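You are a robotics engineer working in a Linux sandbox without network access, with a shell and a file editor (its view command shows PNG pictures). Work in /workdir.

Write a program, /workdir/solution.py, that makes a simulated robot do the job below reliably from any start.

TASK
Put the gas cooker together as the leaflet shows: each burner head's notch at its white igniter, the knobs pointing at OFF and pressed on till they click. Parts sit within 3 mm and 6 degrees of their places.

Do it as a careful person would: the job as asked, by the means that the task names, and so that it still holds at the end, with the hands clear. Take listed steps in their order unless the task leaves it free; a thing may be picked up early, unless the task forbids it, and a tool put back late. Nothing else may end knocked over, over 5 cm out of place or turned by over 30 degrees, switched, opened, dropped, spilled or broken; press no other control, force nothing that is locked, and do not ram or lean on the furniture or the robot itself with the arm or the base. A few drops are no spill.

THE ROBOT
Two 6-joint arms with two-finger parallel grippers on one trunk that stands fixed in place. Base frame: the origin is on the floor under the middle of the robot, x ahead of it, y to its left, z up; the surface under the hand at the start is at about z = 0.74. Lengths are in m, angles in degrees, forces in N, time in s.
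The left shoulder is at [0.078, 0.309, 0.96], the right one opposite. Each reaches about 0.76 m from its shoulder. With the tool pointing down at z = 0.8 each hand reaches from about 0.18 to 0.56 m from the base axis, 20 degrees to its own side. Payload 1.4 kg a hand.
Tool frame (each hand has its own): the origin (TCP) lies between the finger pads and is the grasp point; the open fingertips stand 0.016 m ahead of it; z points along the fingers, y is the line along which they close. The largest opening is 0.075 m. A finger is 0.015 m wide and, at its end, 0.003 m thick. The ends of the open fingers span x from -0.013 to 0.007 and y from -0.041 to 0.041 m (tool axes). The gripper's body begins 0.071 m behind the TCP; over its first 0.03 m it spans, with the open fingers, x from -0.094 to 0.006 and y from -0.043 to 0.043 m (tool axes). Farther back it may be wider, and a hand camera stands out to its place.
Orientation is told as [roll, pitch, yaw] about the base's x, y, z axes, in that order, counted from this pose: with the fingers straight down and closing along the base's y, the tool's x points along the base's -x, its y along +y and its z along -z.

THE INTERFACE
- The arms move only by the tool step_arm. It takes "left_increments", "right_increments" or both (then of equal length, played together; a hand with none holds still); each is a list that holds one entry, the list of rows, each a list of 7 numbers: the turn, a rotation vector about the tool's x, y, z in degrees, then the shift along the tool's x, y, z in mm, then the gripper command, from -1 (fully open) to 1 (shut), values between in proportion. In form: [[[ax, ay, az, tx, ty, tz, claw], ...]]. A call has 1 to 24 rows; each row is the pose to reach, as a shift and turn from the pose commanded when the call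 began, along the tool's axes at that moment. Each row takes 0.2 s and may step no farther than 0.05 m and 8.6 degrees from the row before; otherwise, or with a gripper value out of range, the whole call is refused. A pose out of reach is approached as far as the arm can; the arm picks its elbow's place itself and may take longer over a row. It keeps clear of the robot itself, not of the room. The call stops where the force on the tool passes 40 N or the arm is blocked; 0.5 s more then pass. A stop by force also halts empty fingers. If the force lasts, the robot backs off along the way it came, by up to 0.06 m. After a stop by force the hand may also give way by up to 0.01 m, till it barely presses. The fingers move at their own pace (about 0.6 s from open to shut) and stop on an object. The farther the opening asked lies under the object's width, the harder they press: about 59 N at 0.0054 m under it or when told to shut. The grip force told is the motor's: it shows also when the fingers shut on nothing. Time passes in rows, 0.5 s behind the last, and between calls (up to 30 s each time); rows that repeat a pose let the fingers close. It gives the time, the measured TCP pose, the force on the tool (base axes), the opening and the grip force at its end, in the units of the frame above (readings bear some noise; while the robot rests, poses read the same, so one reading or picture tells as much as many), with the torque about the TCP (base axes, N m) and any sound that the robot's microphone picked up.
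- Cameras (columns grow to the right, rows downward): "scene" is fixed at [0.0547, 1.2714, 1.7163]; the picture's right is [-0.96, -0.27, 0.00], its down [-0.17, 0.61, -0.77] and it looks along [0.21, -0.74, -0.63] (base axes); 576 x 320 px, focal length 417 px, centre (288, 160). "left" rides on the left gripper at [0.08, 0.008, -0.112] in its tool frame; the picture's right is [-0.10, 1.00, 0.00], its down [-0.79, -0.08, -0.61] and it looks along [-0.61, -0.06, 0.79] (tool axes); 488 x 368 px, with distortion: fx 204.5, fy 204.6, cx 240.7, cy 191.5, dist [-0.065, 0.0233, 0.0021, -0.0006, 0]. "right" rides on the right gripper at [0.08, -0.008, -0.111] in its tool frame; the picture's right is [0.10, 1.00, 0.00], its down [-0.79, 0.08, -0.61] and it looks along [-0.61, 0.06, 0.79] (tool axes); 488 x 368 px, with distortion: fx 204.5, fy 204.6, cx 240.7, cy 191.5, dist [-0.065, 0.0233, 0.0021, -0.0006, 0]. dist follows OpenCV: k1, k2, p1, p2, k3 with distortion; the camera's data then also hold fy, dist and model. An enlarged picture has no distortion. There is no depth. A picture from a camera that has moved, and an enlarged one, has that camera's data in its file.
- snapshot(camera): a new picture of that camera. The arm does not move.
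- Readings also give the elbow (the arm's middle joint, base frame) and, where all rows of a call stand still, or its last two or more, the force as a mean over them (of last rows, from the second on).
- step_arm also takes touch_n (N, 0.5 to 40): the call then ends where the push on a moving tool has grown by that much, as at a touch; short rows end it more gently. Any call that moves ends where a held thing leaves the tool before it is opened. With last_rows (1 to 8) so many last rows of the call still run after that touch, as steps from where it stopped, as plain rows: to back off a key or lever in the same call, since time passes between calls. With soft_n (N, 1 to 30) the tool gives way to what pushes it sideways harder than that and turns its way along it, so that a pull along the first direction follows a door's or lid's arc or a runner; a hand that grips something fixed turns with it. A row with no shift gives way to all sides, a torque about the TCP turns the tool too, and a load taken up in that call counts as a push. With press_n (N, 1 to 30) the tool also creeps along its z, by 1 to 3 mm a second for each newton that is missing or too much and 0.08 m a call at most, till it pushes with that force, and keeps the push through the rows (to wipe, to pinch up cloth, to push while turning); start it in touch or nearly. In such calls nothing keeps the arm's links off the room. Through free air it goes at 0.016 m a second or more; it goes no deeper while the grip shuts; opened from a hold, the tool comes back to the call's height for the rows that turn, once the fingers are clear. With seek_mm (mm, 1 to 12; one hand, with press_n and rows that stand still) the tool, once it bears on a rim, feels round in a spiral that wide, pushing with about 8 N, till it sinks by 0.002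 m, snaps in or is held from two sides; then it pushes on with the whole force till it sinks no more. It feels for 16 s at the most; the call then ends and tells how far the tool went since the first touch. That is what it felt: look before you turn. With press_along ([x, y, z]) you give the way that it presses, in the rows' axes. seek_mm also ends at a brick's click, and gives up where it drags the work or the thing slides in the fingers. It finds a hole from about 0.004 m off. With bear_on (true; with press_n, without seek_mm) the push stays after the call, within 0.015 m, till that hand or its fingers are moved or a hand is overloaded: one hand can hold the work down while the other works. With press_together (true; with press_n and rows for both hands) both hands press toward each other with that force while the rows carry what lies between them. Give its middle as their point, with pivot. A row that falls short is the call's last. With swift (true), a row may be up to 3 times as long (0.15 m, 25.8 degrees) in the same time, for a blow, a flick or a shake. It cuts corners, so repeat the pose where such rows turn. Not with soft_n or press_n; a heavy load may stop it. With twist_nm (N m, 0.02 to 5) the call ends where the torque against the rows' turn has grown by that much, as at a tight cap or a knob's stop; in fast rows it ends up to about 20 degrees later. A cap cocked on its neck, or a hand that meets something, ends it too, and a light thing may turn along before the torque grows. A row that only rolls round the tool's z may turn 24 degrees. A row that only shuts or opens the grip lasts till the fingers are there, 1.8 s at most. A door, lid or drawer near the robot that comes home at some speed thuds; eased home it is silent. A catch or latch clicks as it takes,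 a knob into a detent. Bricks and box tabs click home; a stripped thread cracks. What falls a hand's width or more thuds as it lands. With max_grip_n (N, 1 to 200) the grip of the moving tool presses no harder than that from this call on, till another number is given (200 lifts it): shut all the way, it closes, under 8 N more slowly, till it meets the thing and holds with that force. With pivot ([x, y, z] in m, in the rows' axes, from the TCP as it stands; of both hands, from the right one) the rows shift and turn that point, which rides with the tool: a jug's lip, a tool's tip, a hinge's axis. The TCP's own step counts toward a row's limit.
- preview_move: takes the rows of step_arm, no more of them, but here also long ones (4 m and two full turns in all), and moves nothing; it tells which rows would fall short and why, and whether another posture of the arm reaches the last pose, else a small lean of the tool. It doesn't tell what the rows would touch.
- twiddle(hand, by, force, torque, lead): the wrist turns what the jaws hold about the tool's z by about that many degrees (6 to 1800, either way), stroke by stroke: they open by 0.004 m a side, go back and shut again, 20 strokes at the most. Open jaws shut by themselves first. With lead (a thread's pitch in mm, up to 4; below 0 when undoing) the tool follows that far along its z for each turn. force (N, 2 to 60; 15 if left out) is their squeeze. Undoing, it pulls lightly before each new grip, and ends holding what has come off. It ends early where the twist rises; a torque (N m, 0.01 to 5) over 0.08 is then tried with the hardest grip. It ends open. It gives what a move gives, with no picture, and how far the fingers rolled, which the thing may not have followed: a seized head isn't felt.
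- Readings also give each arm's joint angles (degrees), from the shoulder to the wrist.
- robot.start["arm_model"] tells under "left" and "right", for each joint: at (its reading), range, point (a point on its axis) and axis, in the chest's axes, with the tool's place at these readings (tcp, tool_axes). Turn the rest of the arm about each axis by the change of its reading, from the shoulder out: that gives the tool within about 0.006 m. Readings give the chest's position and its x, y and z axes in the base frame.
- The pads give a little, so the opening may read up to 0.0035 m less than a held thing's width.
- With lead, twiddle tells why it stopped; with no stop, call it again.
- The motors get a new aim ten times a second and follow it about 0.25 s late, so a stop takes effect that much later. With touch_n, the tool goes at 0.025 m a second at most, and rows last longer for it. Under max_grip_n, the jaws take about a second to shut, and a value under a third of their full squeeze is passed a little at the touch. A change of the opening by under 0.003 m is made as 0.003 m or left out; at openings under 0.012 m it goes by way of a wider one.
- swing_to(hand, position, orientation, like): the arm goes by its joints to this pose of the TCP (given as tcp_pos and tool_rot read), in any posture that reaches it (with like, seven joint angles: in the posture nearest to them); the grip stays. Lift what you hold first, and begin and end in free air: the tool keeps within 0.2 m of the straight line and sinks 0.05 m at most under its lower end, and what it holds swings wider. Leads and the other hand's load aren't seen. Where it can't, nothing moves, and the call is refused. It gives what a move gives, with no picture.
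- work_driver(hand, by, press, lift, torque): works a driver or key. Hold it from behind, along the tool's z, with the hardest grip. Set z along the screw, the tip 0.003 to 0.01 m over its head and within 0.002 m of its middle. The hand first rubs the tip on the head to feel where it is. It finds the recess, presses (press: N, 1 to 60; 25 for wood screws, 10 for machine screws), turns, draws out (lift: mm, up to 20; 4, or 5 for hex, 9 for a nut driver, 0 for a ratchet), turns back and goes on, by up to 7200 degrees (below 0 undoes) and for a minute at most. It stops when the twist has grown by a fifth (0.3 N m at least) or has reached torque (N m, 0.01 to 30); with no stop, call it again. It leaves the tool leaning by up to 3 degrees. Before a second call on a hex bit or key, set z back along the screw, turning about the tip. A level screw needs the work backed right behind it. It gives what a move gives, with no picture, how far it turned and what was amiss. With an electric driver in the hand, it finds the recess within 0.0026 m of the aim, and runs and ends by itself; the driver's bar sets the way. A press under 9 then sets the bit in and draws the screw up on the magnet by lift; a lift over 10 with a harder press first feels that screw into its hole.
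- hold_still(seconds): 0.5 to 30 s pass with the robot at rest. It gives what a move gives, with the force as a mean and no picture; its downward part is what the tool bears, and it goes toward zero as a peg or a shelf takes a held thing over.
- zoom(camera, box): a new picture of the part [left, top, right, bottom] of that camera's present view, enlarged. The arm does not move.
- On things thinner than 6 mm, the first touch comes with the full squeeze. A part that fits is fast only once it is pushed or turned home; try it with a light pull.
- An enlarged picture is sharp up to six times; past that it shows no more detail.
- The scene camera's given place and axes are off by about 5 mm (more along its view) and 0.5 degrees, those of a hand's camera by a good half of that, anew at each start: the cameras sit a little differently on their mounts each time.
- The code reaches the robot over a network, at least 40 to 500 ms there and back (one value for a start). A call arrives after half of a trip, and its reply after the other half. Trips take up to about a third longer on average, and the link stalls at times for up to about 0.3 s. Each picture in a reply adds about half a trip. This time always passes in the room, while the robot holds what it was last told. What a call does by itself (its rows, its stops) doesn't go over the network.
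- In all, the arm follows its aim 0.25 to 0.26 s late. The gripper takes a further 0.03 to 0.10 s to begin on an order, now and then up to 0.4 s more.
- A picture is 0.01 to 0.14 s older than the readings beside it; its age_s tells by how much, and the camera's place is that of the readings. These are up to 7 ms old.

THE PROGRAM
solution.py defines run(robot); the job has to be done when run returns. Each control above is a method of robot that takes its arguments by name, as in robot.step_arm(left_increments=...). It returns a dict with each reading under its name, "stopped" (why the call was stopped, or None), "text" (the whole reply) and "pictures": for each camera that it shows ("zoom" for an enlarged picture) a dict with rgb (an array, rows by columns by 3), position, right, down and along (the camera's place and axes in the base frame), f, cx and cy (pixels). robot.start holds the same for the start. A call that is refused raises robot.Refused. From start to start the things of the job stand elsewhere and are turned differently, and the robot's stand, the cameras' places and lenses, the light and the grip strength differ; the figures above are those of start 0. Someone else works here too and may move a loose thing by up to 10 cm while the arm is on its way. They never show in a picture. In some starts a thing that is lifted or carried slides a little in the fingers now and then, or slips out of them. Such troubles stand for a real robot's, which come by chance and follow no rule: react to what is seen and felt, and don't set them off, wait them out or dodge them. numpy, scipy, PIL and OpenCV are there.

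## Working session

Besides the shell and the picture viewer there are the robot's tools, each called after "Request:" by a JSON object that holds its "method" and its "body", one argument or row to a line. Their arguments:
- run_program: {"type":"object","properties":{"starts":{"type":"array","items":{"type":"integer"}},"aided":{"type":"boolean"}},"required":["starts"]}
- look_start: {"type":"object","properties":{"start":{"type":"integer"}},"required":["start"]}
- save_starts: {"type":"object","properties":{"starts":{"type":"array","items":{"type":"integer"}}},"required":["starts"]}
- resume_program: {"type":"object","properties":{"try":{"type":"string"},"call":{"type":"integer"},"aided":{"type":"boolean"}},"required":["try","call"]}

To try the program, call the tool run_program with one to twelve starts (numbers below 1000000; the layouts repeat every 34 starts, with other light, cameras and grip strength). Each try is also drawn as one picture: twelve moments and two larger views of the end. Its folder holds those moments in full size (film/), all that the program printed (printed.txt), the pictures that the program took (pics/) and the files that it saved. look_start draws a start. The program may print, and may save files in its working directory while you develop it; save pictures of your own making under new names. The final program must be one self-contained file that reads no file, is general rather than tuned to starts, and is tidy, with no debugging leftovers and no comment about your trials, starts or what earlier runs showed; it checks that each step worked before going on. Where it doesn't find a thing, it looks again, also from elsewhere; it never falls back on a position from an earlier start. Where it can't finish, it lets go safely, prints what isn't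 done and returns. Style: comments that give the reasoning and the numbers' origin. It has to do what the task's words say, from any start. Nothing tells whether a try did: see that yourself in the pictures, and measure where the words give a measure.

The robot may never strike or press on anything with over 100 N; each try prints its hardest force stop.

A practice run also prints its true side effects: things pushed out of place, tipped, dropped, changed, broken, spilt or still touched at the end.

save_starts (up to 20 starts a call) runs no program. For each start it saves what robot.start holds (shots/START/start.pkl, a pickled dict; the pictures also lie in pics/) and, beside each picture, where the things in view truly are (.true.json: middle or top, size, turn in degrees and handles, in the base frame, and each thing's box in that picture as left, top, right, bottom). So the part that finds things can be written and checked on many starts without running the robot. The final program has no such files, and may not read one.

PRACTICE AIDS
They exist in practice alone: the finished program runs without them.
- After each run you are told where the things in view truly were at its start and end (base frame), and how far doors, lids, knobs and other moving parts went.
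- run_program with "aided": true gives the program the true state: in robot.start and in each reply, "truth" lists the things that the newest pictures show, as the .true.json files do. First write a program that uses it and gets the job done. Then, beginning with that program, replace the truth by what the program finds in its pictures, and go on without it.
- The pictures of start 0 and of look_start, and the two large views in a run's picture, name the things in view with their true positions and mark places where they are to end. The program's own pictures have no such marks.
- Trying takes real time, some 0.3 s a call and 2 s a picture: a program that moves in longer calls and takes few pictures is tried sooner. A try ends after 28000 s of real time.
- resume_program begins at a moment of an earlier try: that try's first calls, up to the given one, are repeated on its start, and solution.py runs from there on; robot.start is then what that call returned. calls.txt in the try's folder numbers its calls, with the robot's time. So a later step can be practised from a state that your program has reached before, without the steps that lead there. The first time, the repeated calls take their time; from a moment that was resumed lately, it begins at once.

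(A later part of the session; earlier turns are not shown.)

View /workdir/tmp/m.png

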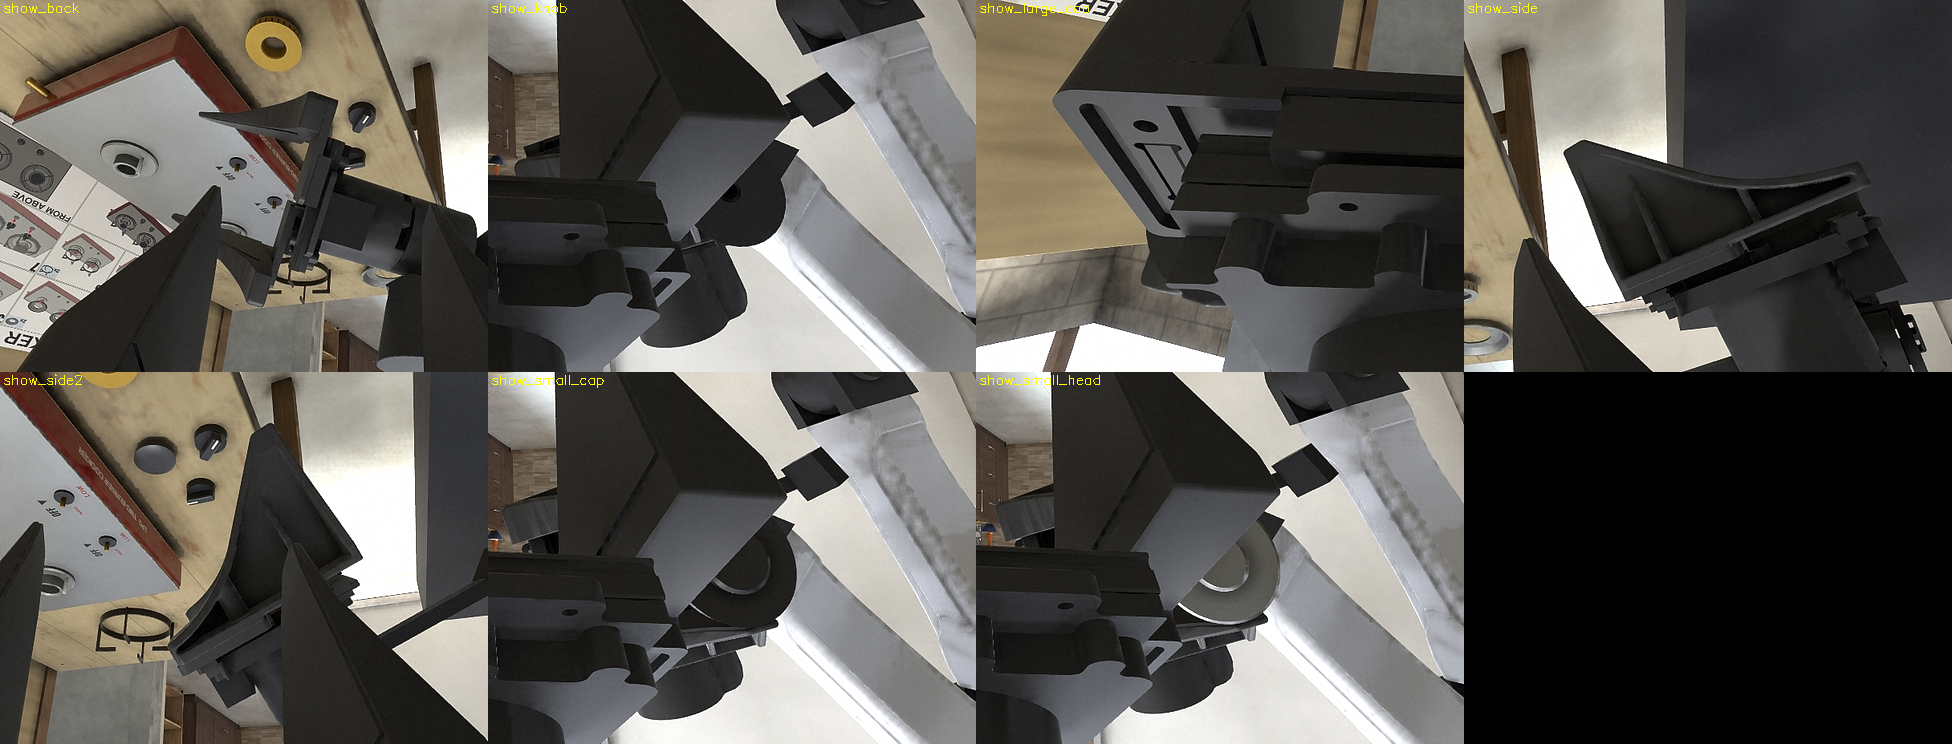

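```bash
cd /workdir; ls; wc -l src/*.py main.py; cat src/a_base.py src/b_shapes.py
```

```text
__pycache__
build.sh
c.sh
dev.py
dev_solution.py
geo.py
harness.py
kin.py
main.py
mont.py
o.sh
pics
runs
shots
solution.py
src
start0
sum.sh
tmp
vis.py
   121 src/a_base.py
   258 src/b_shapes.py
   241 src/c_vision.py
   257 src/d_arm.py
   136 src/e_kinds.py
   156 src/f_world.py
   219 src/g_plan.py
   247 src/h_eyes.py
   313 src/i_job.py
  1948 main.py
  3896 total
"""Put the gas cooker together.

Every thing is known by its outline.  The hand cameras fit these outlines to their pictures, which
gives a thing's pose relative to the camera to a few tenths of a millimetre.  The arms' own readings
are off by up to a centimetre, so they only carry the hand from one look to the next: each grasp and
each placing is steered by what the camera sees of the part and of its seat.

Poses are 4 x 4 matrices, lengths are metres and angles radians; shapes are written in millimetres.
"""
import math
import re
from contextlib import contextmanager, suppress

import cv2
import numpy as np
from scipy.spatial import ConvexHull

cv2.setNumThreads(1)

MM = 0.001
DEG = math.pi / 180
TABLE = 0.74                # height of the table, from the task
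HOB = TABLE + 0.0623        # height of the cooker's top sheet
HIGH_UP = TABLE + 0.25      # hands at this height pass over everything
UP = np.array([0.0, 0.0, 1.0])


class Trouble(Exception):
    """A step did not work; the caller looks again and tries anew."""


class Stuck(Exception):
    """There is no way to go on."""


# ---------------------------------------------------------------- poses

def pose(rotation=None, position=(0, 0, 0)):
    T = np.eye(4)
    if rotation is not None:
        T[:3, :3] = rotation
    T[:3, 3] = position
    return T


def turn(vector):
    return cv2.Rodrigues(np.asarray(vector, float))[0]


def turn_x(a):
    c, s = math.cos(a), math.sin(a)
    return np.array([[1, 0, 0], [0, c, -s], [0, s, c]])


def turn_y(a):
    c, s = math.cos(a), math.sin(a)
    return np.array([[c, 0, s], [0, 1, 0], [-s, 0, c]])


def turn_z(a):
    c, s = math.cos(a), math.sin(a)
    return np.array([[c, -s, 0], [s, c, 0], [0, 0, 1]])


def inverse(T):
    return pose(T[:3, :3].T, -T[:3, :3].T @ T[:3, 3])


def carried(T, points):
    return np.asarray(points, float) @ T[:3, :3].T + T[:3, 3]


def from_vector(x):
    """The pose with shift x[:3] and rotation vector x[3:]."""
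    return pose(turn(x[3:]), x[:3])


def to_vector(T):
    R = T[:3, :3]
    axis = np.array([R[2, 1] - R[1, 2], R[0, 2] - R[2, 0], R[1, 0] - R[0, 1]]) / 2
    sine = np.linalg.norm(axis)
    return np.r_[T[:3, 3], axis * math.atan2(sine, (np.trace(R) - 1) / 2) / max(sine, 1e-12)]


def between(A, B):
    """B as seen from A, as a vector."""
    return to_vector(inverse(A) @ B)


def flat(x, y, z, yaw=0.0):
    return pose(turn_z(yaw), (x, y, z))


def yaw_of(T):
    return math.atan2(T[1, 0] - T[0, 1], T[0, 0] + T[1, 1])


def tilt_of(T):
    return math.acos(min(1.0, T[2, 2]))


def shifted(T, shift):
    return pose(T[:3, :3], T[:3, 3] + shift)


def raised(T, height):
    return shifted(T, height * UP)


def hand_down(heading, lean=0.0):
    """Fingers down, the camera behind them as seen along `heading`, their tips leaning ahead."""
    return turn_z(heading) @ turn_y(math.pi - lean)


def grid(reach, step):
    """Level shifts that fill a disc."""
    n = int(reach / step + 0.5)
    x, y = np.mgrid[-n:n + 1, -n:n + 1].reshape(2, -1) * step
    return np.c_[x, y, 0 * x][np.hypot(x, y) < reach + step / 2]


# ---------------------------------------------------------------- shapes

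class Shape:
    """Edges that show in a picture, and solids that hide edges and stand in the hand's way."""

    def __init__(self):
        self.arcs, self.lines, self.sides, self.fillets, self.tubes, self.hulls = [], [], [], [], [], []

    def arc(self, radius, z, centre=(0, 0), gap=0.0, weight=1.0, under=False):
        """A level circle, left open for `gap` to each side of its -y; one `under` a thing shows only from below."""
        self.arcs.append((np.array([*centre, z]) * MM, radius * MM, gap, weight, under))

    def path(self, *points, weight=1.0, key=0):
        """Straight edges; `key` is 1 for those that tell how the thing is turned."""
        points = np.array(points, float) * MM
        self.lines += [(a, b, weight, key) for a, b in zip(points, points[1:])]

    def tube(self, radius, low, high, centre=(0, 0), bore=0.0, weight=1.0):
        """An upright cylinder; with a weight, its two side outlines count as edges."""
        self.tubes.append(np.array([*centre, bore, radius, low, high]) * MM)
        if weight:
            self.sides.append((np.array(centre) * MM, radius * MM, low * MM, high * MM, weight))

    def solid(self, corners):
        planes = ConvexHull(np.array(corners, float) * MM).equations
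        self.hulls.append(np.unique(planes.round(7), axis=0))

    def box(self, low, high, yaw=0.0):
        self.solid([turn_z(yaw) @ (x, y, z) for x in (low[0], high[0])
                    for y in (low[1], high[1]) for z in (low[2], high[2])])

    def handle(self, half_x, half_y, low, high, radius):
        """A bar with rounded edges.  It tells the turn only but for a half, so its key is 0.5."""
        x, y, z = half_x - radius, half_y - radius, high - radius
        corners = np.array([(x, y, z), (-x, y, z), (-x, -y, z), (x, -y, z)])
        for a, b in zip(corners, np.roll(corners, 1, 0)):
            self.fillets += [(a * MM, b * MM, radius * MM, np.sign(a + b)),
                             (a * MM, np.r_[a[:2], low + radius] * MM, radius * MM, np.sign(a) * (1, 1, 0))]
        rims = [c + radius * np.sign(c) * axis for c in corners for axis in np.eye(3)]
        self.solid(rims + [(*rim[:2], low) for rim in rims])

    def sample(self, eye, step):
        """Rows of point (3), direction (3), weight and key, `step` apart along all edges."""
        def spread(length):
            n = max(1, round(length / step))
            return (np.arange(n) + 0.5) / n

        rows = [np.zeros((0, 8))]
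        for centre, radius, gap, weight, under in self.arcs:
            if under and eye[2] > centre[2]:
                continue
            span = 2 * (math.pi - gap)
            a = gap - math.pi / 2 + span * spread(radius * span)
            c, s, o = np.cos(a), np.sin(a), 0 * a
            rows.append(np.column_stack([centre + radius * np.column_stack([c, s, o]), -s, c, o, o + weight, o]))
        lines = list(self.lines)
        for centre, radius, low, high, weight in self.sides:
            dx, dy = eye[:2] - centre
            if math.hypot(dx, dy) > 1.1 * radius:
                for side in (-1, 1):
                    a = math.atan2(dy, dx) + side * math.acos(radius / math.hypot(dx, dy))
                    foot = np.array([centre[0] + radius * math.cos(a), centre[1] + radius * math.sin(a), low])
                    lines.append((foot, foot + (high - low) * UP, weight, 0))
        for a, b, radius, outward in self.fillets:      # a rounded edge shows where the line of sight grazes it
            side = np.cross(b - a, eye - a)
            side *= radius / np.linalg.norm(side)
            lines += [(a + s, b + s, 1.0, 0.5) for s in (side, -side) if (s * outward >= 0).all()]
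        for a, b, weight, key in lines:
            length = np.linalg.norm(b - a)
            t = spread(length)[:, None]
            rows.append(np.hstack([a + t * (b - a), 0 * t + [*(b - a) / length, weight, key]]))
        return np.vstack(rows)

    def hides(self, points, eye, grow):
        """Which points lie behind the solids, grown by `grow`, as seen from the eye."""
        ray = eye - points
        hidden = np.zeros(len(points), bool)
        rise = np.where(np.abs(ray[:, 2]) < 1e-9, 1e-9, ray[:, 2])
        run = (ray[:, :2] ** 2).sum(1) + 1e-12
        for x, y, bore, radius, low, high in self.tubes:
            a, b = (low - grow - points[:, 2]) / rise, (high + grow - points[:, 2]) / rise
            enter, leave = np.maximum(np.minimum(a, b), 0), np.minimum(np.maximum(a, b), 1)
            start = points[:, :2] - (x, y)
            nearest = np.clip(-(start * ray[:, :2]).sum(1) / run, enter, leave)
            r = np.linalg.norm(start + np.array([nearest, enter, leave])[..., None] * ray[:, :2], axis=2)
            hidden |= (leave > enter) & (r[0] < radius + grow) & (r[1:].max(0) > (bore - grow if bore else -1))
        for planes in self.hulls:
            rate = ray @ planes[:, :3].T
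            rate[np.abs(rate) < 1e-12] = 1e-12
            t = (grow - points @ planes[:, :3].T - planes[:, 3]) / rate
            hidden |= np.where(rate < 0, t, 0).max(1, initial=0) < np.where(rate > 0, t, 1).min(1, initial=1)
        return hidden

    def gaps(self, points):
        """A lower bound of each point's distance from the solids."""
        gap = np.full(len(points), 1.0)
        for x, y, bore, radius, low, high in self.tubes:
            r = np.hypot(points[:, 0] - x, points[:, 1] - y)
            across = np.maximum(r - radius, bore - r) if bore else r - radius
            gap = np.minimum(gap, np.maximum(across, np.maximum(points[:, 2] - high, low - points[:, 2])))
        for planes in self.hulls:
            gap = np.minimum(gap, (points @ planes[:, :3].T + planes[:, 3]).max(1))
        return gap


# All sizes below were measured in enlarged pictures of the things themselves.
# The cooker's frame: middle of the top sheet, +y from the knobs to the burners (toward OFF).
LARGE, SMALL = (-102.0, 39.5), (102.0, 39.5)            # the burners' axes
SPINDLES = (-46.0, -86.5), (46.0, -86.5)
HALF_X, HALF_Y = 196.2, 124.7


def cooker_shape():
    s = Shape()
    x, y = HALF_X, HALF_Y
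    s.path((-x, -y, 0), (x, -y, 0), (x, y, 0), (-x, y, 0), (-x, -y, 0), weight=0.4)
    s.box((-x, -y, -62), (x, y, 0))
    s.box((x, 62, -30), (x + 31, 78, -14))              # the gas pipe
    for centre, cup, igniter in ((LARGE, 20, 28), (SMALL, 16, 22)):
        mouth = cup - 3.6
        for radius, z, weight in ((34, 0, 0.5), (34, 4, 1), (32, 6, 1), (cup, 6, 0.5), (cup, 20, 1),
                                  (mouth, 20, 1), (mouth - 1.5, 18.5, 1)):
            s.arc(radius, z, centre, weight=weight)
        s.tube(34, 0, 4, centre)
        s.tube(32, 0, 6, centre, weight=0)
        s.tube(cup, 6, 20, centre, bore=mouth)
        s.tube(mouth, 0, 18.5, centre, bore=mouth - 1.5, weight=0)
        s.tube(2.25, 6, 28, (centre[0], centre[1] - igniter))
        s.tube(1.0, 28, 33, (centre[0], centre[1] - igniter), weight=0)
    for x, y in SPINDLES:
        for radius, z in ((11, 0), (11, 3), (1.8, 14.5)):
            s.arc(radius, z, (x, y))
        s.tube(11, 0, 3, (x, y), weight=0)
        s.tube(2.8, 3, 12.5, (x, y))
        s.path((x, y + 22, 0), (x + 4.45, y + 33, 0), (x - 4.45, y + 33, 0), (x, y + 22, 0))
    return s


def tray_shape():
    s = Shape()
    for radius, z, weight in ((68, 14, 1), (63.4, 14, 1), (54.5, 3, 1), (34.6, 3, 1), (34.6, 0, 0.5)):
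        s.arc(radius, z, weight=weight)
    s.tube(54.5, 0, 3, bore=34.6, weight=0)
    for bore, radius, low, high in ((57, 59.5, 3, 6), (60.2, 62.5, 7, 10), (63.4, 66.5, 11.5, 14)):
        s.tube(radius, low, high, bore=bore, weight=0)  # the sloping wall, in steps
    return s


def head_shape(radius, mouth, notch, spigot):
    """The notch is at -y."""
    s = Shape()
    gap = math.asin(notch / radius)
    rim, back = -radius * math.cos(gap), 4.4 - radius
    s.arc(radius, 26, gap=gap)
    s.arc(radius, 13, gap=gap, weight=0.5)
    s.arc(mouth, 26)
    s.arc(mouth - 1.2, 24.8)
    s.arc(mouth - 1.2, 19, weight=0.5)
    for z in (13, 26):
        s.path((-notch, rim, z), (-notch, back, z), (notch, back, z), (notch, rim, z), weight=2, key=1)
    s.tube(radius, 13, 26, bore=mouth)
    s.tube(mouth, 13, 24.8, bore=mouth - 1.2, weight=0)
    s.tube(mouth, 13, 19, weight=0)
    s.tube(spigot, 1.6, 13, weight=0.5)
    s.arc(spigot, 1.6, weight=0.5)
    s.arc(spigot - 1.6, 0, weight=2, under=True)
    s.arc(radius - 0.9, 12, gap=gap, under=True)
    return s


def ring_shape():
    s = Shape()
    for radius, z, weight in ((29, 15, 1), (29, 6, 0.5), (13.1, 15, 1), (11.9, 13.8, 1), (11.9, 0, 0.3)):
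        s.arc(radius, z, weight=weight)
    s.tube(29, 6, 15, bore=13.1)
    s.tube(17.3, 0, 13.8, bore=11.9, weight=0)
    return s


def cap_shape(radius):
    s = Shape()
    s.arc(radius, 11)
    s.arc(radius, 5)
    s.tube(radius, 5, 11)
    s.tube(radius * 0.5, 0, 13, weight=0)
    return s


def support_shape():
    """The four arms lie along x and y."""
    s = Shape()
    for radius in (73, 69.6):
        s.arc(radius, 0)
        s.arc(radius, 12)
    s.tube(73, 0, 12, bore=69.6, weight=0)
    profile = (78, 0), (78, 59), (37.4, 59), (37.4, 50.5), (71.6, 50.5), (71.6, 12)
    for yaw in np.arange(4) * 90 * DEG:
        s.box((71.6, -1.55, 0), (78, 1.55, 59), yaw)
        s.box((37.4, -1.55, 50.5), (78, 1.55, 59), yaw)
        for y in (-1.55, 1.55):
            s.path(*[turn_z(yaw) @ (x, y, z) for x, z in profile], key=1)
    return s


def knob_shape():
    """The white line is at +y."""
    s = Shape()
    s.arc(16.88, 8.94)
    s.arc(17.87, 0)
    s.tube(16.88, 0, 8.94, weight=0)
    s.handle(5.65, 16.5, 8.94, 20.7, 2.35)
    s.path(*[(x, y, 21.05) for x, y in ((-1.06, 3.9), (-1.06, 16.45), (1.06, 16.45), (1.06, 3.9), (-1.06, 3.9))],
           weight=2, key=1)
    return s


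# A finger in the tool's frame: x, z and how thick it is there.  The first row is the corner of
# its tip on the camera's side, which is the lowest point of a hand that leans.
FINGER = np.array([(6.5, 16, 3.1), (-6, 16, 3.1), (-26, -11.5, 7.8), (7, -11.5, 7.8),
                   (8.3, -54, 24.4), (-58, -54, 24.4), (-92, -71, 30), (8.3, -71, 30)])
TIP = np.array([FINGER[0, 0], 0, FINGER[0, 1]]) * MM


def finger_edges(width):
    """The outlines of the fingers that their own camera sees."""
    s = Shape()
    half = width / MM / 2
    for side in (-1, 1):
        for chain in (((6.6, 3.1, 15.8), (7, 7.8, -11.5), (8.3, 24.4, -54)),
                      ((6.5, 0.2, 16), (-6, 0, 15.3), (-38.4, 0.7, -28.5))):
            s.path(*[(x, side * (half + y), z) for x, y, z in chain])
    return s


def hand_shape(width):
    """What of the hand hides things from its own camera."""
    s = Shape()
    half = width / MM / 2
    for side in (-1, 1):
        for rows in (FINGER[:4], FINGER[2:6], FINGER[4:]):
            s.solid([(x, side * (half + y), z) for x, z, thick in rows for y in (0, thick)])
    s.box((-95, -70, -110), (8, 70, -68))
    return s


def hand_points(width):
    """Points all over the fingers, the gripper's body and the camera, to keep clear of things."""
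    rim = [a + t * (b - a) for a, b in zip(FINGER[[1, 1, 0, 2, 3, 5, 4]], FINGER[[0, 2, 3, 5, 4, 6, 7]])
           for t in np.linspace(0, 1, 5)]
    points = [(x, side * (width / MM / 2 + y), z) for x, z, thick in rim for y in (0, thick) for side in (-1, 1)]
    points += [(x, y, z) for x in (-94, -44, 6) for y in (-43, 0, 43) for z in (-71, -101)]
    points += [turn_z(a) @ (r, 0, z) - (44, 0, 0) for r, z in ((43, -120), (43, -140), (31, -170), (31, -205))
               for a in np.arange(8) * 45 * DEG]
    points += [(x, y, z) for x, z in ((91, -105), (103, -123), (84, -141), (69, -122)) for y in (-23, 0, 23)]
    points += [(x, 0, -118) for x in (20, 35, 50)]
    return np.array(points) * MM
```

```bash
cd /workdir; cat src/c_vision.py src/d_arm.py
```

```text
# ---------------------------------------------------------------- fitting shapes to pictures

def read_image(image, where):
    where = where.astype(np.float32)
    return cv2.remap(image, where[..., 0], where[..., 1], cv2.INTER_LINEAR, borderMode=cv2.BORDER_REPLICATE)


class View:
    """One picture.  Poses given to it are in its camera's frame."""

    def __init__(self, picture):
        self.image = cv2.GaussianBlur(picture["rgb"].astype(np.float32), (0, 0), 0.8)
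        self.size = np.array(self.image.shape[1::-1])
        self.focal = np.array([picture["f"], picture.get("fy", picture["f"])], np.float32)
        self.dist = picture.get("dist")
        # An enlarged picture counts from the corner of its first pixel, a plain one from the middle.
        self.centre = np.array([picture["cx"], picture["cy"]], np.float32) - (0.5 if self.dist is None else 0)
        left, _, right = np.linalg.svd(np.c_[picture["right"], picture["down"], picture["along"]])
        self.told = pose(left @ right, picture["position"])
        grain = self.image - cv2.GaussianBlur(self.image, (0, 0), 1.5)
        self.noise = max(0.25, 1.5 * float(np.median(np.abs(grain[::2, ::2]))))
        self.fresh = np.ones(self.image.shape[:2], np.float32)  # 0 where an edge is accounted for
        self.ridges, self.maps = None, {}

    def project(self, points):
        depth = np.maximum(points[..., 2], 1e-3)
        x, y = points[..., 0] / depth, points[..., 1] / depth
        if self.dist is not None:
            k1, k2, p1, p2, _ = self.dist
            r2 = x * x + y * y
            k = 1 + r2 * (k1 + k2 * r2)
            x, y = x * k + 2 * p1 * x * y + p2 * (r2 + 2 * x * x), y * k + p1 * (r2 + 2 * y * y) + 2 * p2 * x * y
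        return np.stack([x, y], -1) * self.focal + self.centre

    def inside(self, pixels, margin=3):
        return np.all((pixels > margin) & (pixels < self.size - 1 - margin), axis=-1)

    def across(self, rows, T):
        """For edge rows at pose T: camera points, pixels, picture normals, and foreshortening."""
        points = carried(T, rows[:, :3])
        pixels = self.project(points)
        along = self.project(points + 1e-4 * rows[:, 3:6] @ T[:3, :3].T) - pixels
        length = np.linalg.norm(along, axis=1) + 1e-12
        normals = np.column_stack([-along[:, 1], along[:, 0]]) / length[:, None]
        return points, pixels, normals, length * 1e4 * points[:, 2] / self.focal[0]

    def outline(self, members, T, blockers=(), spacing=4):
        """The edge rows of a group of (shape, pose in the group) that should show, the group at T.

        Blockers are (shape, pose, margin); the margin covers the doubt about where they are."""
        groups = []
        for shape, place in members:
            eye = inverse(T @ place)[:3, 3]
            rows = shape.sample(eye, spacing * np.linalg.norm(eye) / self.focal[0])
            rows[:, :3], rows[:, 3:6] = carried(place, rows[:, :3]), rows[:, 3:6] @ place[:3, :3].T
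            groups.append(rows)
        rows = np.vstack(groups)
        points, pixels, _, shown = self.across(rows, T)
        rows[:, 6] *= np.minimum(shown, 1)
        keep = (shown > 0.2) & self.inside(pixels) & (points[:, 2] > 0.02)
        rows, points = rows[keep], points[keep]
        for shape, place, margin in [(s, T @ p, -0.2 * MM) for s, p in members] + list(blockers):
            back = inverse(place)
            keep = ~shape.hides(carried(back, points), back[:3, 3], margin)
            rows, points = rows[keep], points[keep]
        return rows

    def edges(self, pixels, normals, reach):
        """The offset and strength (0 to 1) of the likeliest edge along each normal.

        Only sharp steps that run along the expected edge count, which leaves out shadows and grain."""
        half = math.ceil(reach) + 4
        steps = np.arange(-half, half + 1.0)
        line = pixels[:, None] + steps[None, :, None] * normals[:, None]
        along = np.column_stack([normals[:, 1], -normals[:, 0]])[:, None]
        a, b, c = (read_image(self.image, line + o * along) for o in (-1.5, 0, 1.5))
        mean = (a + b + c) / 3
        slope = np.sqrt(((mean[:, 2:] - mean[:, :-2]) ** 2).mean(2)) / 2
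        askew = np.sqrt(((a - c) ** 2).mean(2))[:, 4:-4] / 3
        peak, before, after = slope[:, 3:-3], slope[:, 2:-4], slope[:, 4:-2]
        ridge = peak - np.minimum.reduce([slope[:, :-6], slope[:, 1:-5], slope[:, 5:-1], slope[:, 6:]])
        good = (peak >= before) & (peak > after) & (ridge > 1.5 * self.noise) & (askew < 0.6 * peak)
        strength = good * ridge / (np.abs(ridge) + 5 * self.noise) * read_image(self.fresh, line[:, 4:-4])
        offset = steps[4:-4] + np.clip(0.5 * (before - after) / np.minimum(before - 2 * peak + after, -1e-6), -0.5, 0.5)
        best = np.arange(len(pixels)), np.argmax(strength * np.exp(-2 * (offset / reach) ** 2), 1)
        return offset[best], strength[best]

    def strike(self, members, T):
        """Let the edges that lie within a millimetre of a known group's outline count no more."""
        points, pixels, normals, _ = self.across(self.outline(members, T, spacing=1.5), T)
        offset, strength = self.edges(pixels, normals, max(2, MM * self.focal[0] / points[:, 2].mean()))
        for x, y in (pixels + offset[:, None] * normals)[strength > 0.1]:
            cv2.circle(self.fresh, (round(x), round(y)), 2, 0, -1)
        self.ridges, self.maps = None, {}

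    def edge_maps(self, slack):
        """For 12 directions, how well an edge within `slack` pixels agrees, less the clutter there."""
        if self.ridges is None:
            gx, gy = (cv2.Sobel(self.image, cv2.CV_32F, *order) / 8 for order in ((1, 0), (0, 1)))
            a, b = (gx * gx - gy * gy).mean(2), (2 * gx * gy).mean(2)
            angle = 0.5 * np.arctan2(cv2.GaussianBlur(b, (0, 0), 1), cv2.GaussianBlur(a, (0, 0), 1))
            slope = np.hypot(a, b) ** 0.5
            pixels = np.stack(np.meshgrid(*map(np.arange, self.size)), -1).astype(np.float32)
            normals = np.stack([np.cos(angle), np.sin(angle)], -1)
            beside = [read_image(slope, pixels + o * normals) for o in (-1, 1, -2, 2, -3, 3)]
            ridge = slope - np.minimum.reduce(beside[2:])
            good = (slope >= beside[0]) & (slope >= beside[1]) & (ridge > 2 * self.noise)
            strength = good * ridge / (np.abs(ridge) + 8 * self.noise) * self.fresh
            self.ridges = [strength * np.maximum(np.cos(2 * angle - k * math.pi / 6), 0) ** 4 for k in range(12)]
        if slack not in self.maps:
            disc = cv2.getStructuringElement(cv2.MORPH_ELLIPSE, (2 * round(0.7 * slack) + 1,) * 2)
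            maps = np.array([cv2.GaussianBlur(cv2.dilate(r, disc), (0, 0), 0.45 * slack) for r in self.ridges])
            maps -= 0.7 * maps.mean(0)
            maps[:, [0, -1]] = maps[:, :, [0, -1]] = 0
            self.maps[slack] = maps
        return self.maps[slack]

    def scores(self, rows, T, shifts, slack, all_round=False):
        """How well the edge rows agree with the picture, at T moved by each shift of its own frame.

        `all_round` gives the worst of four directions' scores, so that a lone straight edge counts for nothing."""
        if len(rows) < 4:
            return np.zeros(len(shifts))
        points, _, normals, _ = self.across(rows, T)
        angle = np.arctan2(normals[:, 1], normals[:, 0])
        direction = np.round(angle * 12 / math.pi).astype(int) % 12
        weights = rows[:, 6:7] * (np.cos(angle[:, None] - np.arange(4) * 45 * DEG) ** 4 if all_round else 1)
        maps, result = self.edge_maps(slack), []
        for part in np.array_split(shifts @ T[:3, :3].T, 1 + len(shifts) * len(rows) // 100000):
            pixels = self.project(points.astype(np.float32) + part[:, None].astype(np.float32))
            pixels = np.clip(np.rint(pixels), 0, self.size - 1).astype(int)
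            result.append((maps[direction, pixels[..., 1], pixels[..., 0]] @ weights / weights.sum(0)).min(1))
        return np.concatenate(result)

    def equations(self, rows, T, reach):
        """How the pose moves each edge point across its edge, how far it should, with what weight, and which way."""
        points, pixels, normals, _ = self.across(rows, T)
        offset, strength = self.edges(pixels, normals, reach)
        rate = np.column_stack([((self.project(points + 1e-5 * axis) - pixels) * normals).sum(1) * 1e5
                                for axis in T[:3, :3].T])
        return np.hstack([rate, np.cross(rows[:, :3], rate)]), offset, strength, rows[:, 6], normals


class Sighting:
    """A fitted pose with its covariance.

    quality, keyed: the shares of the outline, and of its key edges, that lie on edges of the picture;
    length, key_length: how much of each is in sight;
    weakest: the least share among edges of one direction, which is near 0 where just a line was matched."""

    def __init__(self, place, covariance=None, quality=0.0, keyed=0.0, length=0.0, key_length=0.0, weakest=0.0):
        self.place, self.covariance, self.quality, self.keyed = place, covariance, quality, keyed
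        self.length, self.key_length, self.weakest = length, key_length, weakest

    @property
    def key_missed(self):
        """The key edges should show, but do not."""
        return self.key_length > 6 and self.keyed < 0.3


def fit(views, members, start, prior, doubt, blockers=(), reaches=(8, 6, 4, 3, 2, 2)):
    """Pull a group's outline onto the edges of pictures taken from one spot.

    `doubt` holds the standard deviations of `prior` along and about the group's own axes."""
    T, stiffness = start, np.diag(np.asarray(doubt, float) ** -2)
    for i, reach in enumerate(reaches):
        if i % 3 == 0:
            outlines = [view.outline(members, T, blockers) for view in views]
        if sum(map(len, outlines)) < 12:
            return Sighting(T)
        found = [view.equations(rows, T, reach) for view, rows in zip(views, outlines) if len(rows)]
        rate, offset, strength, weight, normals = (np.concatenate(column) for column in zip(*found))
        step, home = np.zeros(6), between(T, prior)
        for power in (1, 2, 2, 2):                      # points far from their edge count less and less
            miss = (offset - rate @ step) / max(0.5, reach / 4)
            w = weight * strength / (1 + miss ** 2) ** power / max(1, reach / 2) ** 2
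            normal = rate.T @ (rate * w[:, None]) + stiffness
            step = np.linalg.solve(normal, rate.T @ (w * offset) + stiffness @ home)
        T = T @ from_vector(step)
    on_edge = np.minimum(2 * strength, 1) * np.exp(-0.5 * ((offset - rate @ step) / 0.8) ** 2)
    key = weight * (np.vstack(outlines)[:, 7] == 1)
    facing = weight * np.cos(np.arctan2(*normals.T) - np.arange(0, 180, 30)[:, None] * DEG) ** 8
    return Sighting(T, np.linalg.inv(normal), weight @ on_edge / weight.sum(), key @ on_edge / (key.sum() + 3),
                    weight.sum(), key.sum(), (facing @ on_edge / (facing.sum(1) + 3)).min())


def search(views, members, prior, doubt, blockers=(), reach=0.008, yaws=(0.0,), tries=2):
    """Scan the first view for the group within `reach` of the prior, then fit the best matches."""
    view = views[0]
    pixel = np.linalg.norm(prior[:3, 3]) / view.focal[0]
    slack = int(np.clip(reach / pixel / 10, 3, 8))
    shifts = grid(reach, slack * pixel)
    if abs(view.told[2, :3] @ prior[:3, 2]) < 0.9:      # what lies on its side is still sought on the level
        shifts = shifts @ view.told[:3, :3] @ prior[:3, :3]
    starts = []
    for yaw in yaws:
        T = prior @ flat(0, 0, 0, yaw)
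        scores = view.scores(view.outline(members, T, blockers, 8), T, shifts, slack)
        for _ in range(tries):
            best = np.argmax(scores)
            starts.append((scores[best], T @ pose(position=shifts[best])))
            scores[np.linalg.norm(shifts - shifts[best], axis=1) < 2.5 * slack * pixel] = -1
    starts.sort(key=lambda start: -start[0])
    reaches = (2 * slack, 1.6 * slack, 1.3 * slack, 8, 6, 4, 3, 2, 2)
    best = Sighting(prior)
    for _, T in starts[:tries]:
        seen = fit(views, members, T, T, doubt, blockers, sorted(reaches, reverse=True))
        best = max(best, seen, key=lambda s: s.quality)
        if best.quality > 0.7:
            break
    return best


def find_turn(view, shape, T, period):
    """The pose turned about its own axis to where the key edges agree best with the picture."""
    eye = inverse(T)[:3, 3]
    rows = shape.sample(eye, 4 * np.linalg.norm(eye) / view.focal[0])
    rows = rows[rows[:, 7] > 0]
    poses = [T @ flat(0, 0, 0, yaw) for yaw in np.arange(-period / 2, period / 2, 2 * DEG)]
    return max(poses, key=lambda P: view.scores(rows, P, np.zeros((1, 3)), 4)[0])


def locate(view, kind, prior, doubt, blockers, reach, trust=1.0, tries=13):
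    """Find a part within `reach` of the prior; a poor match is tried anew from other heights and tilts.

    Quite another turn than the prior's is taken only if its key edges agree better by `trust` (0 to 1)."""
    best = Sighting(prior)
    nudges = [np.zeros(6)] + [k * s * doubt[i] * np.eye(6)[i] for k in (1.5, 3) for i in (2, 3, 4) for s in (1, -1)]
    for nudge in nudges[:tries]:
        seen = search([view], kind.members, prior @ from_vector(nudge), doubt, blockers, reach)
        if kind.folds and seen.keyed + 3 * trust < 1:
            T = find_turn(view, kind.shape, seen.place, 2 * math.pi / kind.folds)
            turned = fit([view], kind.members, T, T, doubt, blockers)
            if turned.keyed > max(seen.keyed, trust) + trust:
                seen = turned
        best = max(best, seen, key=lambda s: s.quality)
        if best.quality > 0.6:
            break
    return best


# ---------------------------------------------------------------- the arms

# The chain of robot.start["arm_model"]: azimuth, shoulder, elbow, wrist pitch, yaw and roll.
UPPER, FORE, BEND = 0.264, math.hypot(0.06, 0.245), math.atan2(0.06, 0.245)
WRIST, TOOL = 0.0741, np.array([0.044, 0, 0.1663])
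LOW = np.array([-110, -84, 22, -86, -86, -116]) * DEG   # the joints' ranges, less about 2 degrees
HIGH = np.array([110, 114, 170, 86, 86, 116]) * DEG
FRICTION = np.array([0.17, 0.8, 0.55, 0.45, 0.55, 0.4]) * DEG   # how far each joint trails its command
YIELD = np.array([0, 0.7, 0.62, 3.4, 3.4, 3.4]) * DEG   # how far it gives way per N m, from its force readings
PLAY = 0.14 * DEG                                       # the azimuth's gear play, to each side
OPEN = 0.075
FLIP = np.diag([-1.0, 1, -1])                           # the tool's axes at roll = pitch = yaw = 0


def forward(q):
    """The tool's pose, from the foot of the arm."""
    a, b, c = q[1], q[1] + q[2], q[1] + q[2] + q[3]
    out = 0.02 + UPPER * math.sin(a) + FORE * math.sin(b - BEND) + WRIST * math.sin(c)
    up = UPPER * math.cos(a) + FORE * math.cos(b - BEND) + WRIST * math.cos(c)
    R = turn_z(q[0]) @ turn_y(c) @ turn_x(q[4]) @ turn_z(q[5])
    return pose(R, np.array([out * math.cos(q[0]), out * math.sin(q[0]), up]) + R @ TOOL)


def backward(T):
    """The joint angles for a tool pose, elbow up; None if the arm is too short."""
    x, y, z = T[:3, 3] - T[:3, :3] @ TOOL
    azimuth = math.atan2(y, x)
    R = turn_z(-azimuth) @ T[:3, :3]
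    pitch = math.atan2(R[0, 2], R[2, 2]) % (2 * math.pi)
    out, up = math.hypot(x, y) - 0.02 - WRIST * math.sin(pitch), z - WRIST * math.cos(pitch)
    cosine = (out * out + up * up - UPPER ** 2 - FORE ** 2) / (2 * UPPER * FORE)
    if abs(cosine) > 1:
        return None
    bend = math.acos(cosine)
    shoulder = math.atan2(out, up) - math.atan2(FORE * math.sin(bend), UPPER + FORE * cosine)
    return np.array([azimuth, shoulder, bend + BEND, pitch - shoulder - bend - BEND,
                     -math.asin(max(-1.0, min(1.0, R[1, 2]))), math.atan2(R[1, 0], R[1, 1])])


class Arm:
    """One arm with its camera.  `q` are the joints as read; `tool` is where the hand really is."""

    def __init__(self, robot, name, error):
        self.robot, self.name = robot, name
        self.foot = np.array([0.06, 0.3 if name == "left" else -0.3, 0.96])
        self.error = error                              # six joint offsets and a shift of the foot
        # Beyond the load's sag, a joint's command less its reading is friction times its direction plus a rest.
        self.lag = np.column_stack([FRICTION, 0 * FRICTION])
        self.lag_doubt = np.array([np.diag([0.3 * f, 0.3 * f]) ** 2 for f in FRICTION])
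        self.q, self.play, self.opening = None, 0.0, OPEN
        self.latched = False                            # whether a snap was heard, and no pop since
        self.note(robot.start)
        self.aim = None                                 # the joints last commanded, where known
        self.lens = View(robot.start["pictures"][name])
        self.mount = inverse(self.tool) @ self.lens.told    # the camera in the tool's frame
        self.load = None                                # the part in the fingers
        self.shunned = []                               # tool poses at which the present part has gone wrong

    def note(self, reply):
        j, side = np.array(reply[self.name + "_joint angles"]) * DEG, np.sign(-self.foot[1])
        q = np.array([side * j[0], j[1], j[3], j[4], side * (j[5] - 90 * DEG), side * j[6]])
        if self.q is not None:                          # the arm trails the motor by the play
            self.play = np.clip(self.play - (q[0] - self.q[0]), -PLAY, PLAY)
        self.q, self.width, self.reply = q, reply[self.name + "_width"], reply
        for sound in re.findall("snap|click|pop", "".join(re.findall("heard:.*", reply.get("text", "")))):
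            self.latched = sound != "pop"

    def tool_at(self, q, play=0.0):
        q = q + self.error[:6]
        q[0] += play
        return shifted(forward(q), self.foot + self.error[6:])

    @property
    def tool(self):
        return self.tool_at(self.q, self.play)

    @property
    def eye(self):
        return self.tool @ self.mount

    def joints(self, T, margin=0.0):
        """The readings that put the tool at T; None if out of reach."""
        q = backward(shifted(T, -self.foot - self.error[6:]))
        if q is not None:
            q -= self.error[:6]
            if (q > LOW + margin).all() and (q < HIGH - margin).all():
                return q
        return None

    def line(self, start, end):
        """Joint angles along the straight way between two tool poses."""
        way = between(start, end)
        count = 1 + int(np.linalg.norm(way[:3]) / 0.015)
        if self.joints(end) is None:
            raise Trouble("out of reach")
        return [self.joints_near(start @ from_vector(way * k / count)) for k in range(1, count + 1)]

    def joints_near(self, T):
        """Joints for T; where that is out of reach, for a pose that leans out more and lies nearer."""
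        out = (T[:3, 3] - self.foot) * (1, 1, 0)
        out /= np.linalg.norm(out)
        for k in range(25):
            q = self.joints(pose(turn(np.cross(out, UP) * k * 2 * DEG) @ T[:3, :3], T[:3, 3] - k * 2 * MM * out))
            if q is not None:
                return q
        raise Trouble("out of reach")

    def load_to(self, place):
        """The tool's pose that brings the load to `place`; at the end of the reach it may tilt by 3 degrees."""
        across = np.cross(place[:3, 3] - self.foot, UP)
        for tilt in np.arange(0, 3.1, 0.5) * DEG:
            T = pose(turn(tilt * across / np.linalg.norm(across)) @ place[:3, :3], place[:3, 3]) @ inverse(self.load.held)
            if self.joints(T) is not None:
                return T
        raise Trouble("out of reach")

    def order(self, control, **arguments):
        """Call a control that moves the arm; it has to run to its end."""
        self.aim = None
        try:
            self.note(control(**arguments))
        except self.robot.Refused as refusal:
            raise Trouble(f"a move was refused: {refusal}") from None
        if self.reply["stopped"] or "out of reach" in self.reply["text"]:
            raise Trouble(f"a move ended early: {self.reply['stopped'] or 'out of reach'}")

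    def swing(self, q):
        """An absolute move; it also makes the commanded pose known again."""
        T = shifted(forward(q), self.foot)
        R = T[:3, :3] @ FLIP
        angles = math.atan2(R[2, 1], R[2, 2]), -math.asin(R[2, 0]), math.atan2(R[1, 0], R[0, 0])
        self.order(self.robot.swing_to, hand=self.name, position=T[:3, 3].tolist(),
                   orientation=[a / DEG for a in angles], like=list(self.reply[self.name + "_joint angles"]))
        self.aim = q

    def rows(self, start, poses):
        """The argument of step_arm that leads from one commanded pose through others."""
        ways, claw = [between(start, T) for T in poses], 1 - 2 * self.opening / OPEN
        return {self.name + "_increments": [[[*(w[3:] / DEG).tolist(), *(w[:3] / MM).tolist(), claw] for w in ways]]}

    def commanded(self):
        if self.aim is None:
            self.swing(self.q)
        return forward(self.aim)

    def may_go(self, *poses):
        """Ask the robot whether it would let the tool go through these poses."""
        start, postures = self.commanded(), [self.joints(T) for T in poses]
        if any(q is None for q in postures):
            return False
        return "short" not in self.robot.preview_move(**self.rows(start, map(forward, postures)))["text"]

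    def send(self, aims, **options):
        """Command joint angles, one set a row."""
        poses = [self.commanded()]
        for q in aims:                                  # split what exceeds a row's 50 mm and 8.6 degrees
            last = poses[-1]
            way = between(last, forward(q))
            count = 1 + int(max(np.linalg.norm(way[:3]) / 0.048, np.linalg.norm(way[3:]) / (8.3 * DEG)))
            poses += [last @ from_vector(way * k / count) for k in range(1, count + 1)]
        for first in range(1, len(poses), 24):
            self.order(self.robot.step_arm, **self.rows(poses[first - 1], poses[first:first + 24]), **options)
        self.aim = aims[-1]

    def sag(self, q, push=0.0):
        """How far each joint has to be commanded ahead to bear the load, or to push it down (N)."""
        if self.load is None:
            return np.zeros(6)
        here, *nudged = ((forward(q + nudge) @ self.load.held)[2, 3] for nudge in 1e-4 * np.eye(7, 6, -1))
        return YIELD * (self.load.kind.weight - push) * (np.array(nudged) - here) / 1e-4

    def follow(self, path, speed=0.15, free=True, push=0.0):
        """Move through joint angles, each joint commanded ahead by its friction, its sag and its play.

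        In `free` air the arm has to arrive, and its lag there refines the friction figures."""
        self.commanded()
        here = self.q + [self.play, 0, 0, 0, 0, 0]
        path = np.array([here, *path])
        ways = [between(forward(a), forward(b)) for a, b in zip(path, path[1:])]
        # Turning the hand by a radian counts like 0.25 m of travel.
        ends = np.cumsum([0] + [max(np.linalg.norm(w[:3]), 0.25 * np.linalg.norm(w[3:]), 1e-6) for w in ways])
        count = math.ceil(ends[-1] / (0.2 * speed))
        if count > 2:                                   # start and stop at half speed
            marks = np.r_[0, np.arange(0.5, count), count] / count
        else:
            marks = np.arange(count + 1) / count
        steps = np.column_stack([np.interp(marks * ends[-1], ends, column) for column in path.T])
        moves = np.diff(steps, axis=0)
        moving = np.abs(moves).sum(0) > 0.05 * DEG      # less is below what a joint can do
        aims = steps[1:] + np.sign(moves) * moving * self.lag[:, 0] + self.lag[:, 1]
        aims += [self.sag(q, push) for q in steps[1:]]
        aims[:, 0] += np.sign(moves[:, 0]) * PLAY if moving[0] else -self.play
        self.send(aims)
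        self.lag_doubt[:, 1, 1] += ends[-1] * (0.5 * FRICTION) ** 2
        if free:
            lag = self.aim - self.q - self.sag(self.q)
            if np.abs(lag).max() > 4 * DEG:
                self.aim = None
                raise Trouble("the arm fell short")
            last = moves[-2:].sum(0)
            for j in np.flatnonzero((np.abs(last) > 0.5 * DEG) & (last * moves[-1] > 0)):
                rate, doubt = np.array([np.sign(last[j]), 1]), self.lag_doubt[j]
                gain = doubt @ rate / (rate @ doubt @ rate + (0.25 * DEG) ** 2)
                self.lag[j] += gain * (lag[j] - rate @ self.lag[j])
                doubt -= np.outer(gain, rate @ doubt)

    def hold(self, part):
        """Note a new load, or None; the joints' sag changes with it."""
        self.load, self.latched = part, self.latched and part is None
        self.lag[:, 1] = 0
        self.lag_doubt[:, 0, 1] = self.lag_doubt[:, 1, 0] = 0
        self.lag_doubt[:, 1, 1] = (FRICTION * (0.4 if part else 0.3)) ** 2

    def move(self, *poses, speed=0.08, free=True):
        """Go in straight lines through the tool poses."""
        self.follow([q for a, b in zip((self.tool, *poses), poses) for q in self.line(a, b)], speed, free)

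    def rub(self, middle, radius):
        """Slide the load round a tool pose and back to it, pressed just hard enough to drop into a hole."""
        angles = np.linspace(0, 4 * math.pi, 25)
        shifts = [turn_z(a) @ (radius * math.sin(a / 4) ** 0.5, 0, 0) for a in angles[:-1]] + [0]
        self.follow([self.joints_near(shifted(middle, shift)) for shift in shifts], 0.01, False, push=1.2)

    def press(self, force, goal):
        """Push the load straight down with this force, follow it to a tool pose, and ease off there.

        Each joint is commanded ahead by just what it will yield, so the hand neither leans nor slides."""
        end = self.joints_near(goal)
        postures = np.vstack([[self.q] * 4, np.linspace(self.q, end, 4), [end] * 7])
        shares = np.r_[1:7, 6, 6, 6:-1:-1] / 6
        try:
            self.send([np.clip(q + self.sag(q, force * share), LOW, HIGH) for q, share in zip(postures, shares)])
        except Trouble:                                 # the robot may take so long a lead for a blocked arm
            self.swing(end)

    def set_fingers(self, opening):
        """Open or shut on the spot."""
        self.commanded()
        self.opening = opening
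        self.send([self.aim] * 2)

    def picture(self, points=None, margin=0.0):
        """A picture from the hand: all of it, or enlarged round world points."""
        box = None
        if points is not None:
            points = carried(inverse(self.eye), points)
            pixels, size = self.lens.project(points), self.lens.size
            pad = margin / np.linalg.norm(points, axis=1).min() * self.lens.focal[0]
            low, high = np.maximum(pixels.min(0) - pad, 0), np.minimum(pixels.max(0) + pad, size)
            half = size / 2 * max(1 / 6, *((high - low) / size))    # sharp up to six times
            middle = np.clip((low + high) / 2, half, size - half)
            if half[0] < 0.4 * size[0]:
                box = [*(middle - half).tolist(), *(middle + half).tolist()]
        reply = self.robot.zoom(camera=self.name, box=box) if box else self.robot.snapshot(camera=self.name)
        return View(reply["pictures"]["zoom" if box else self.name])
```

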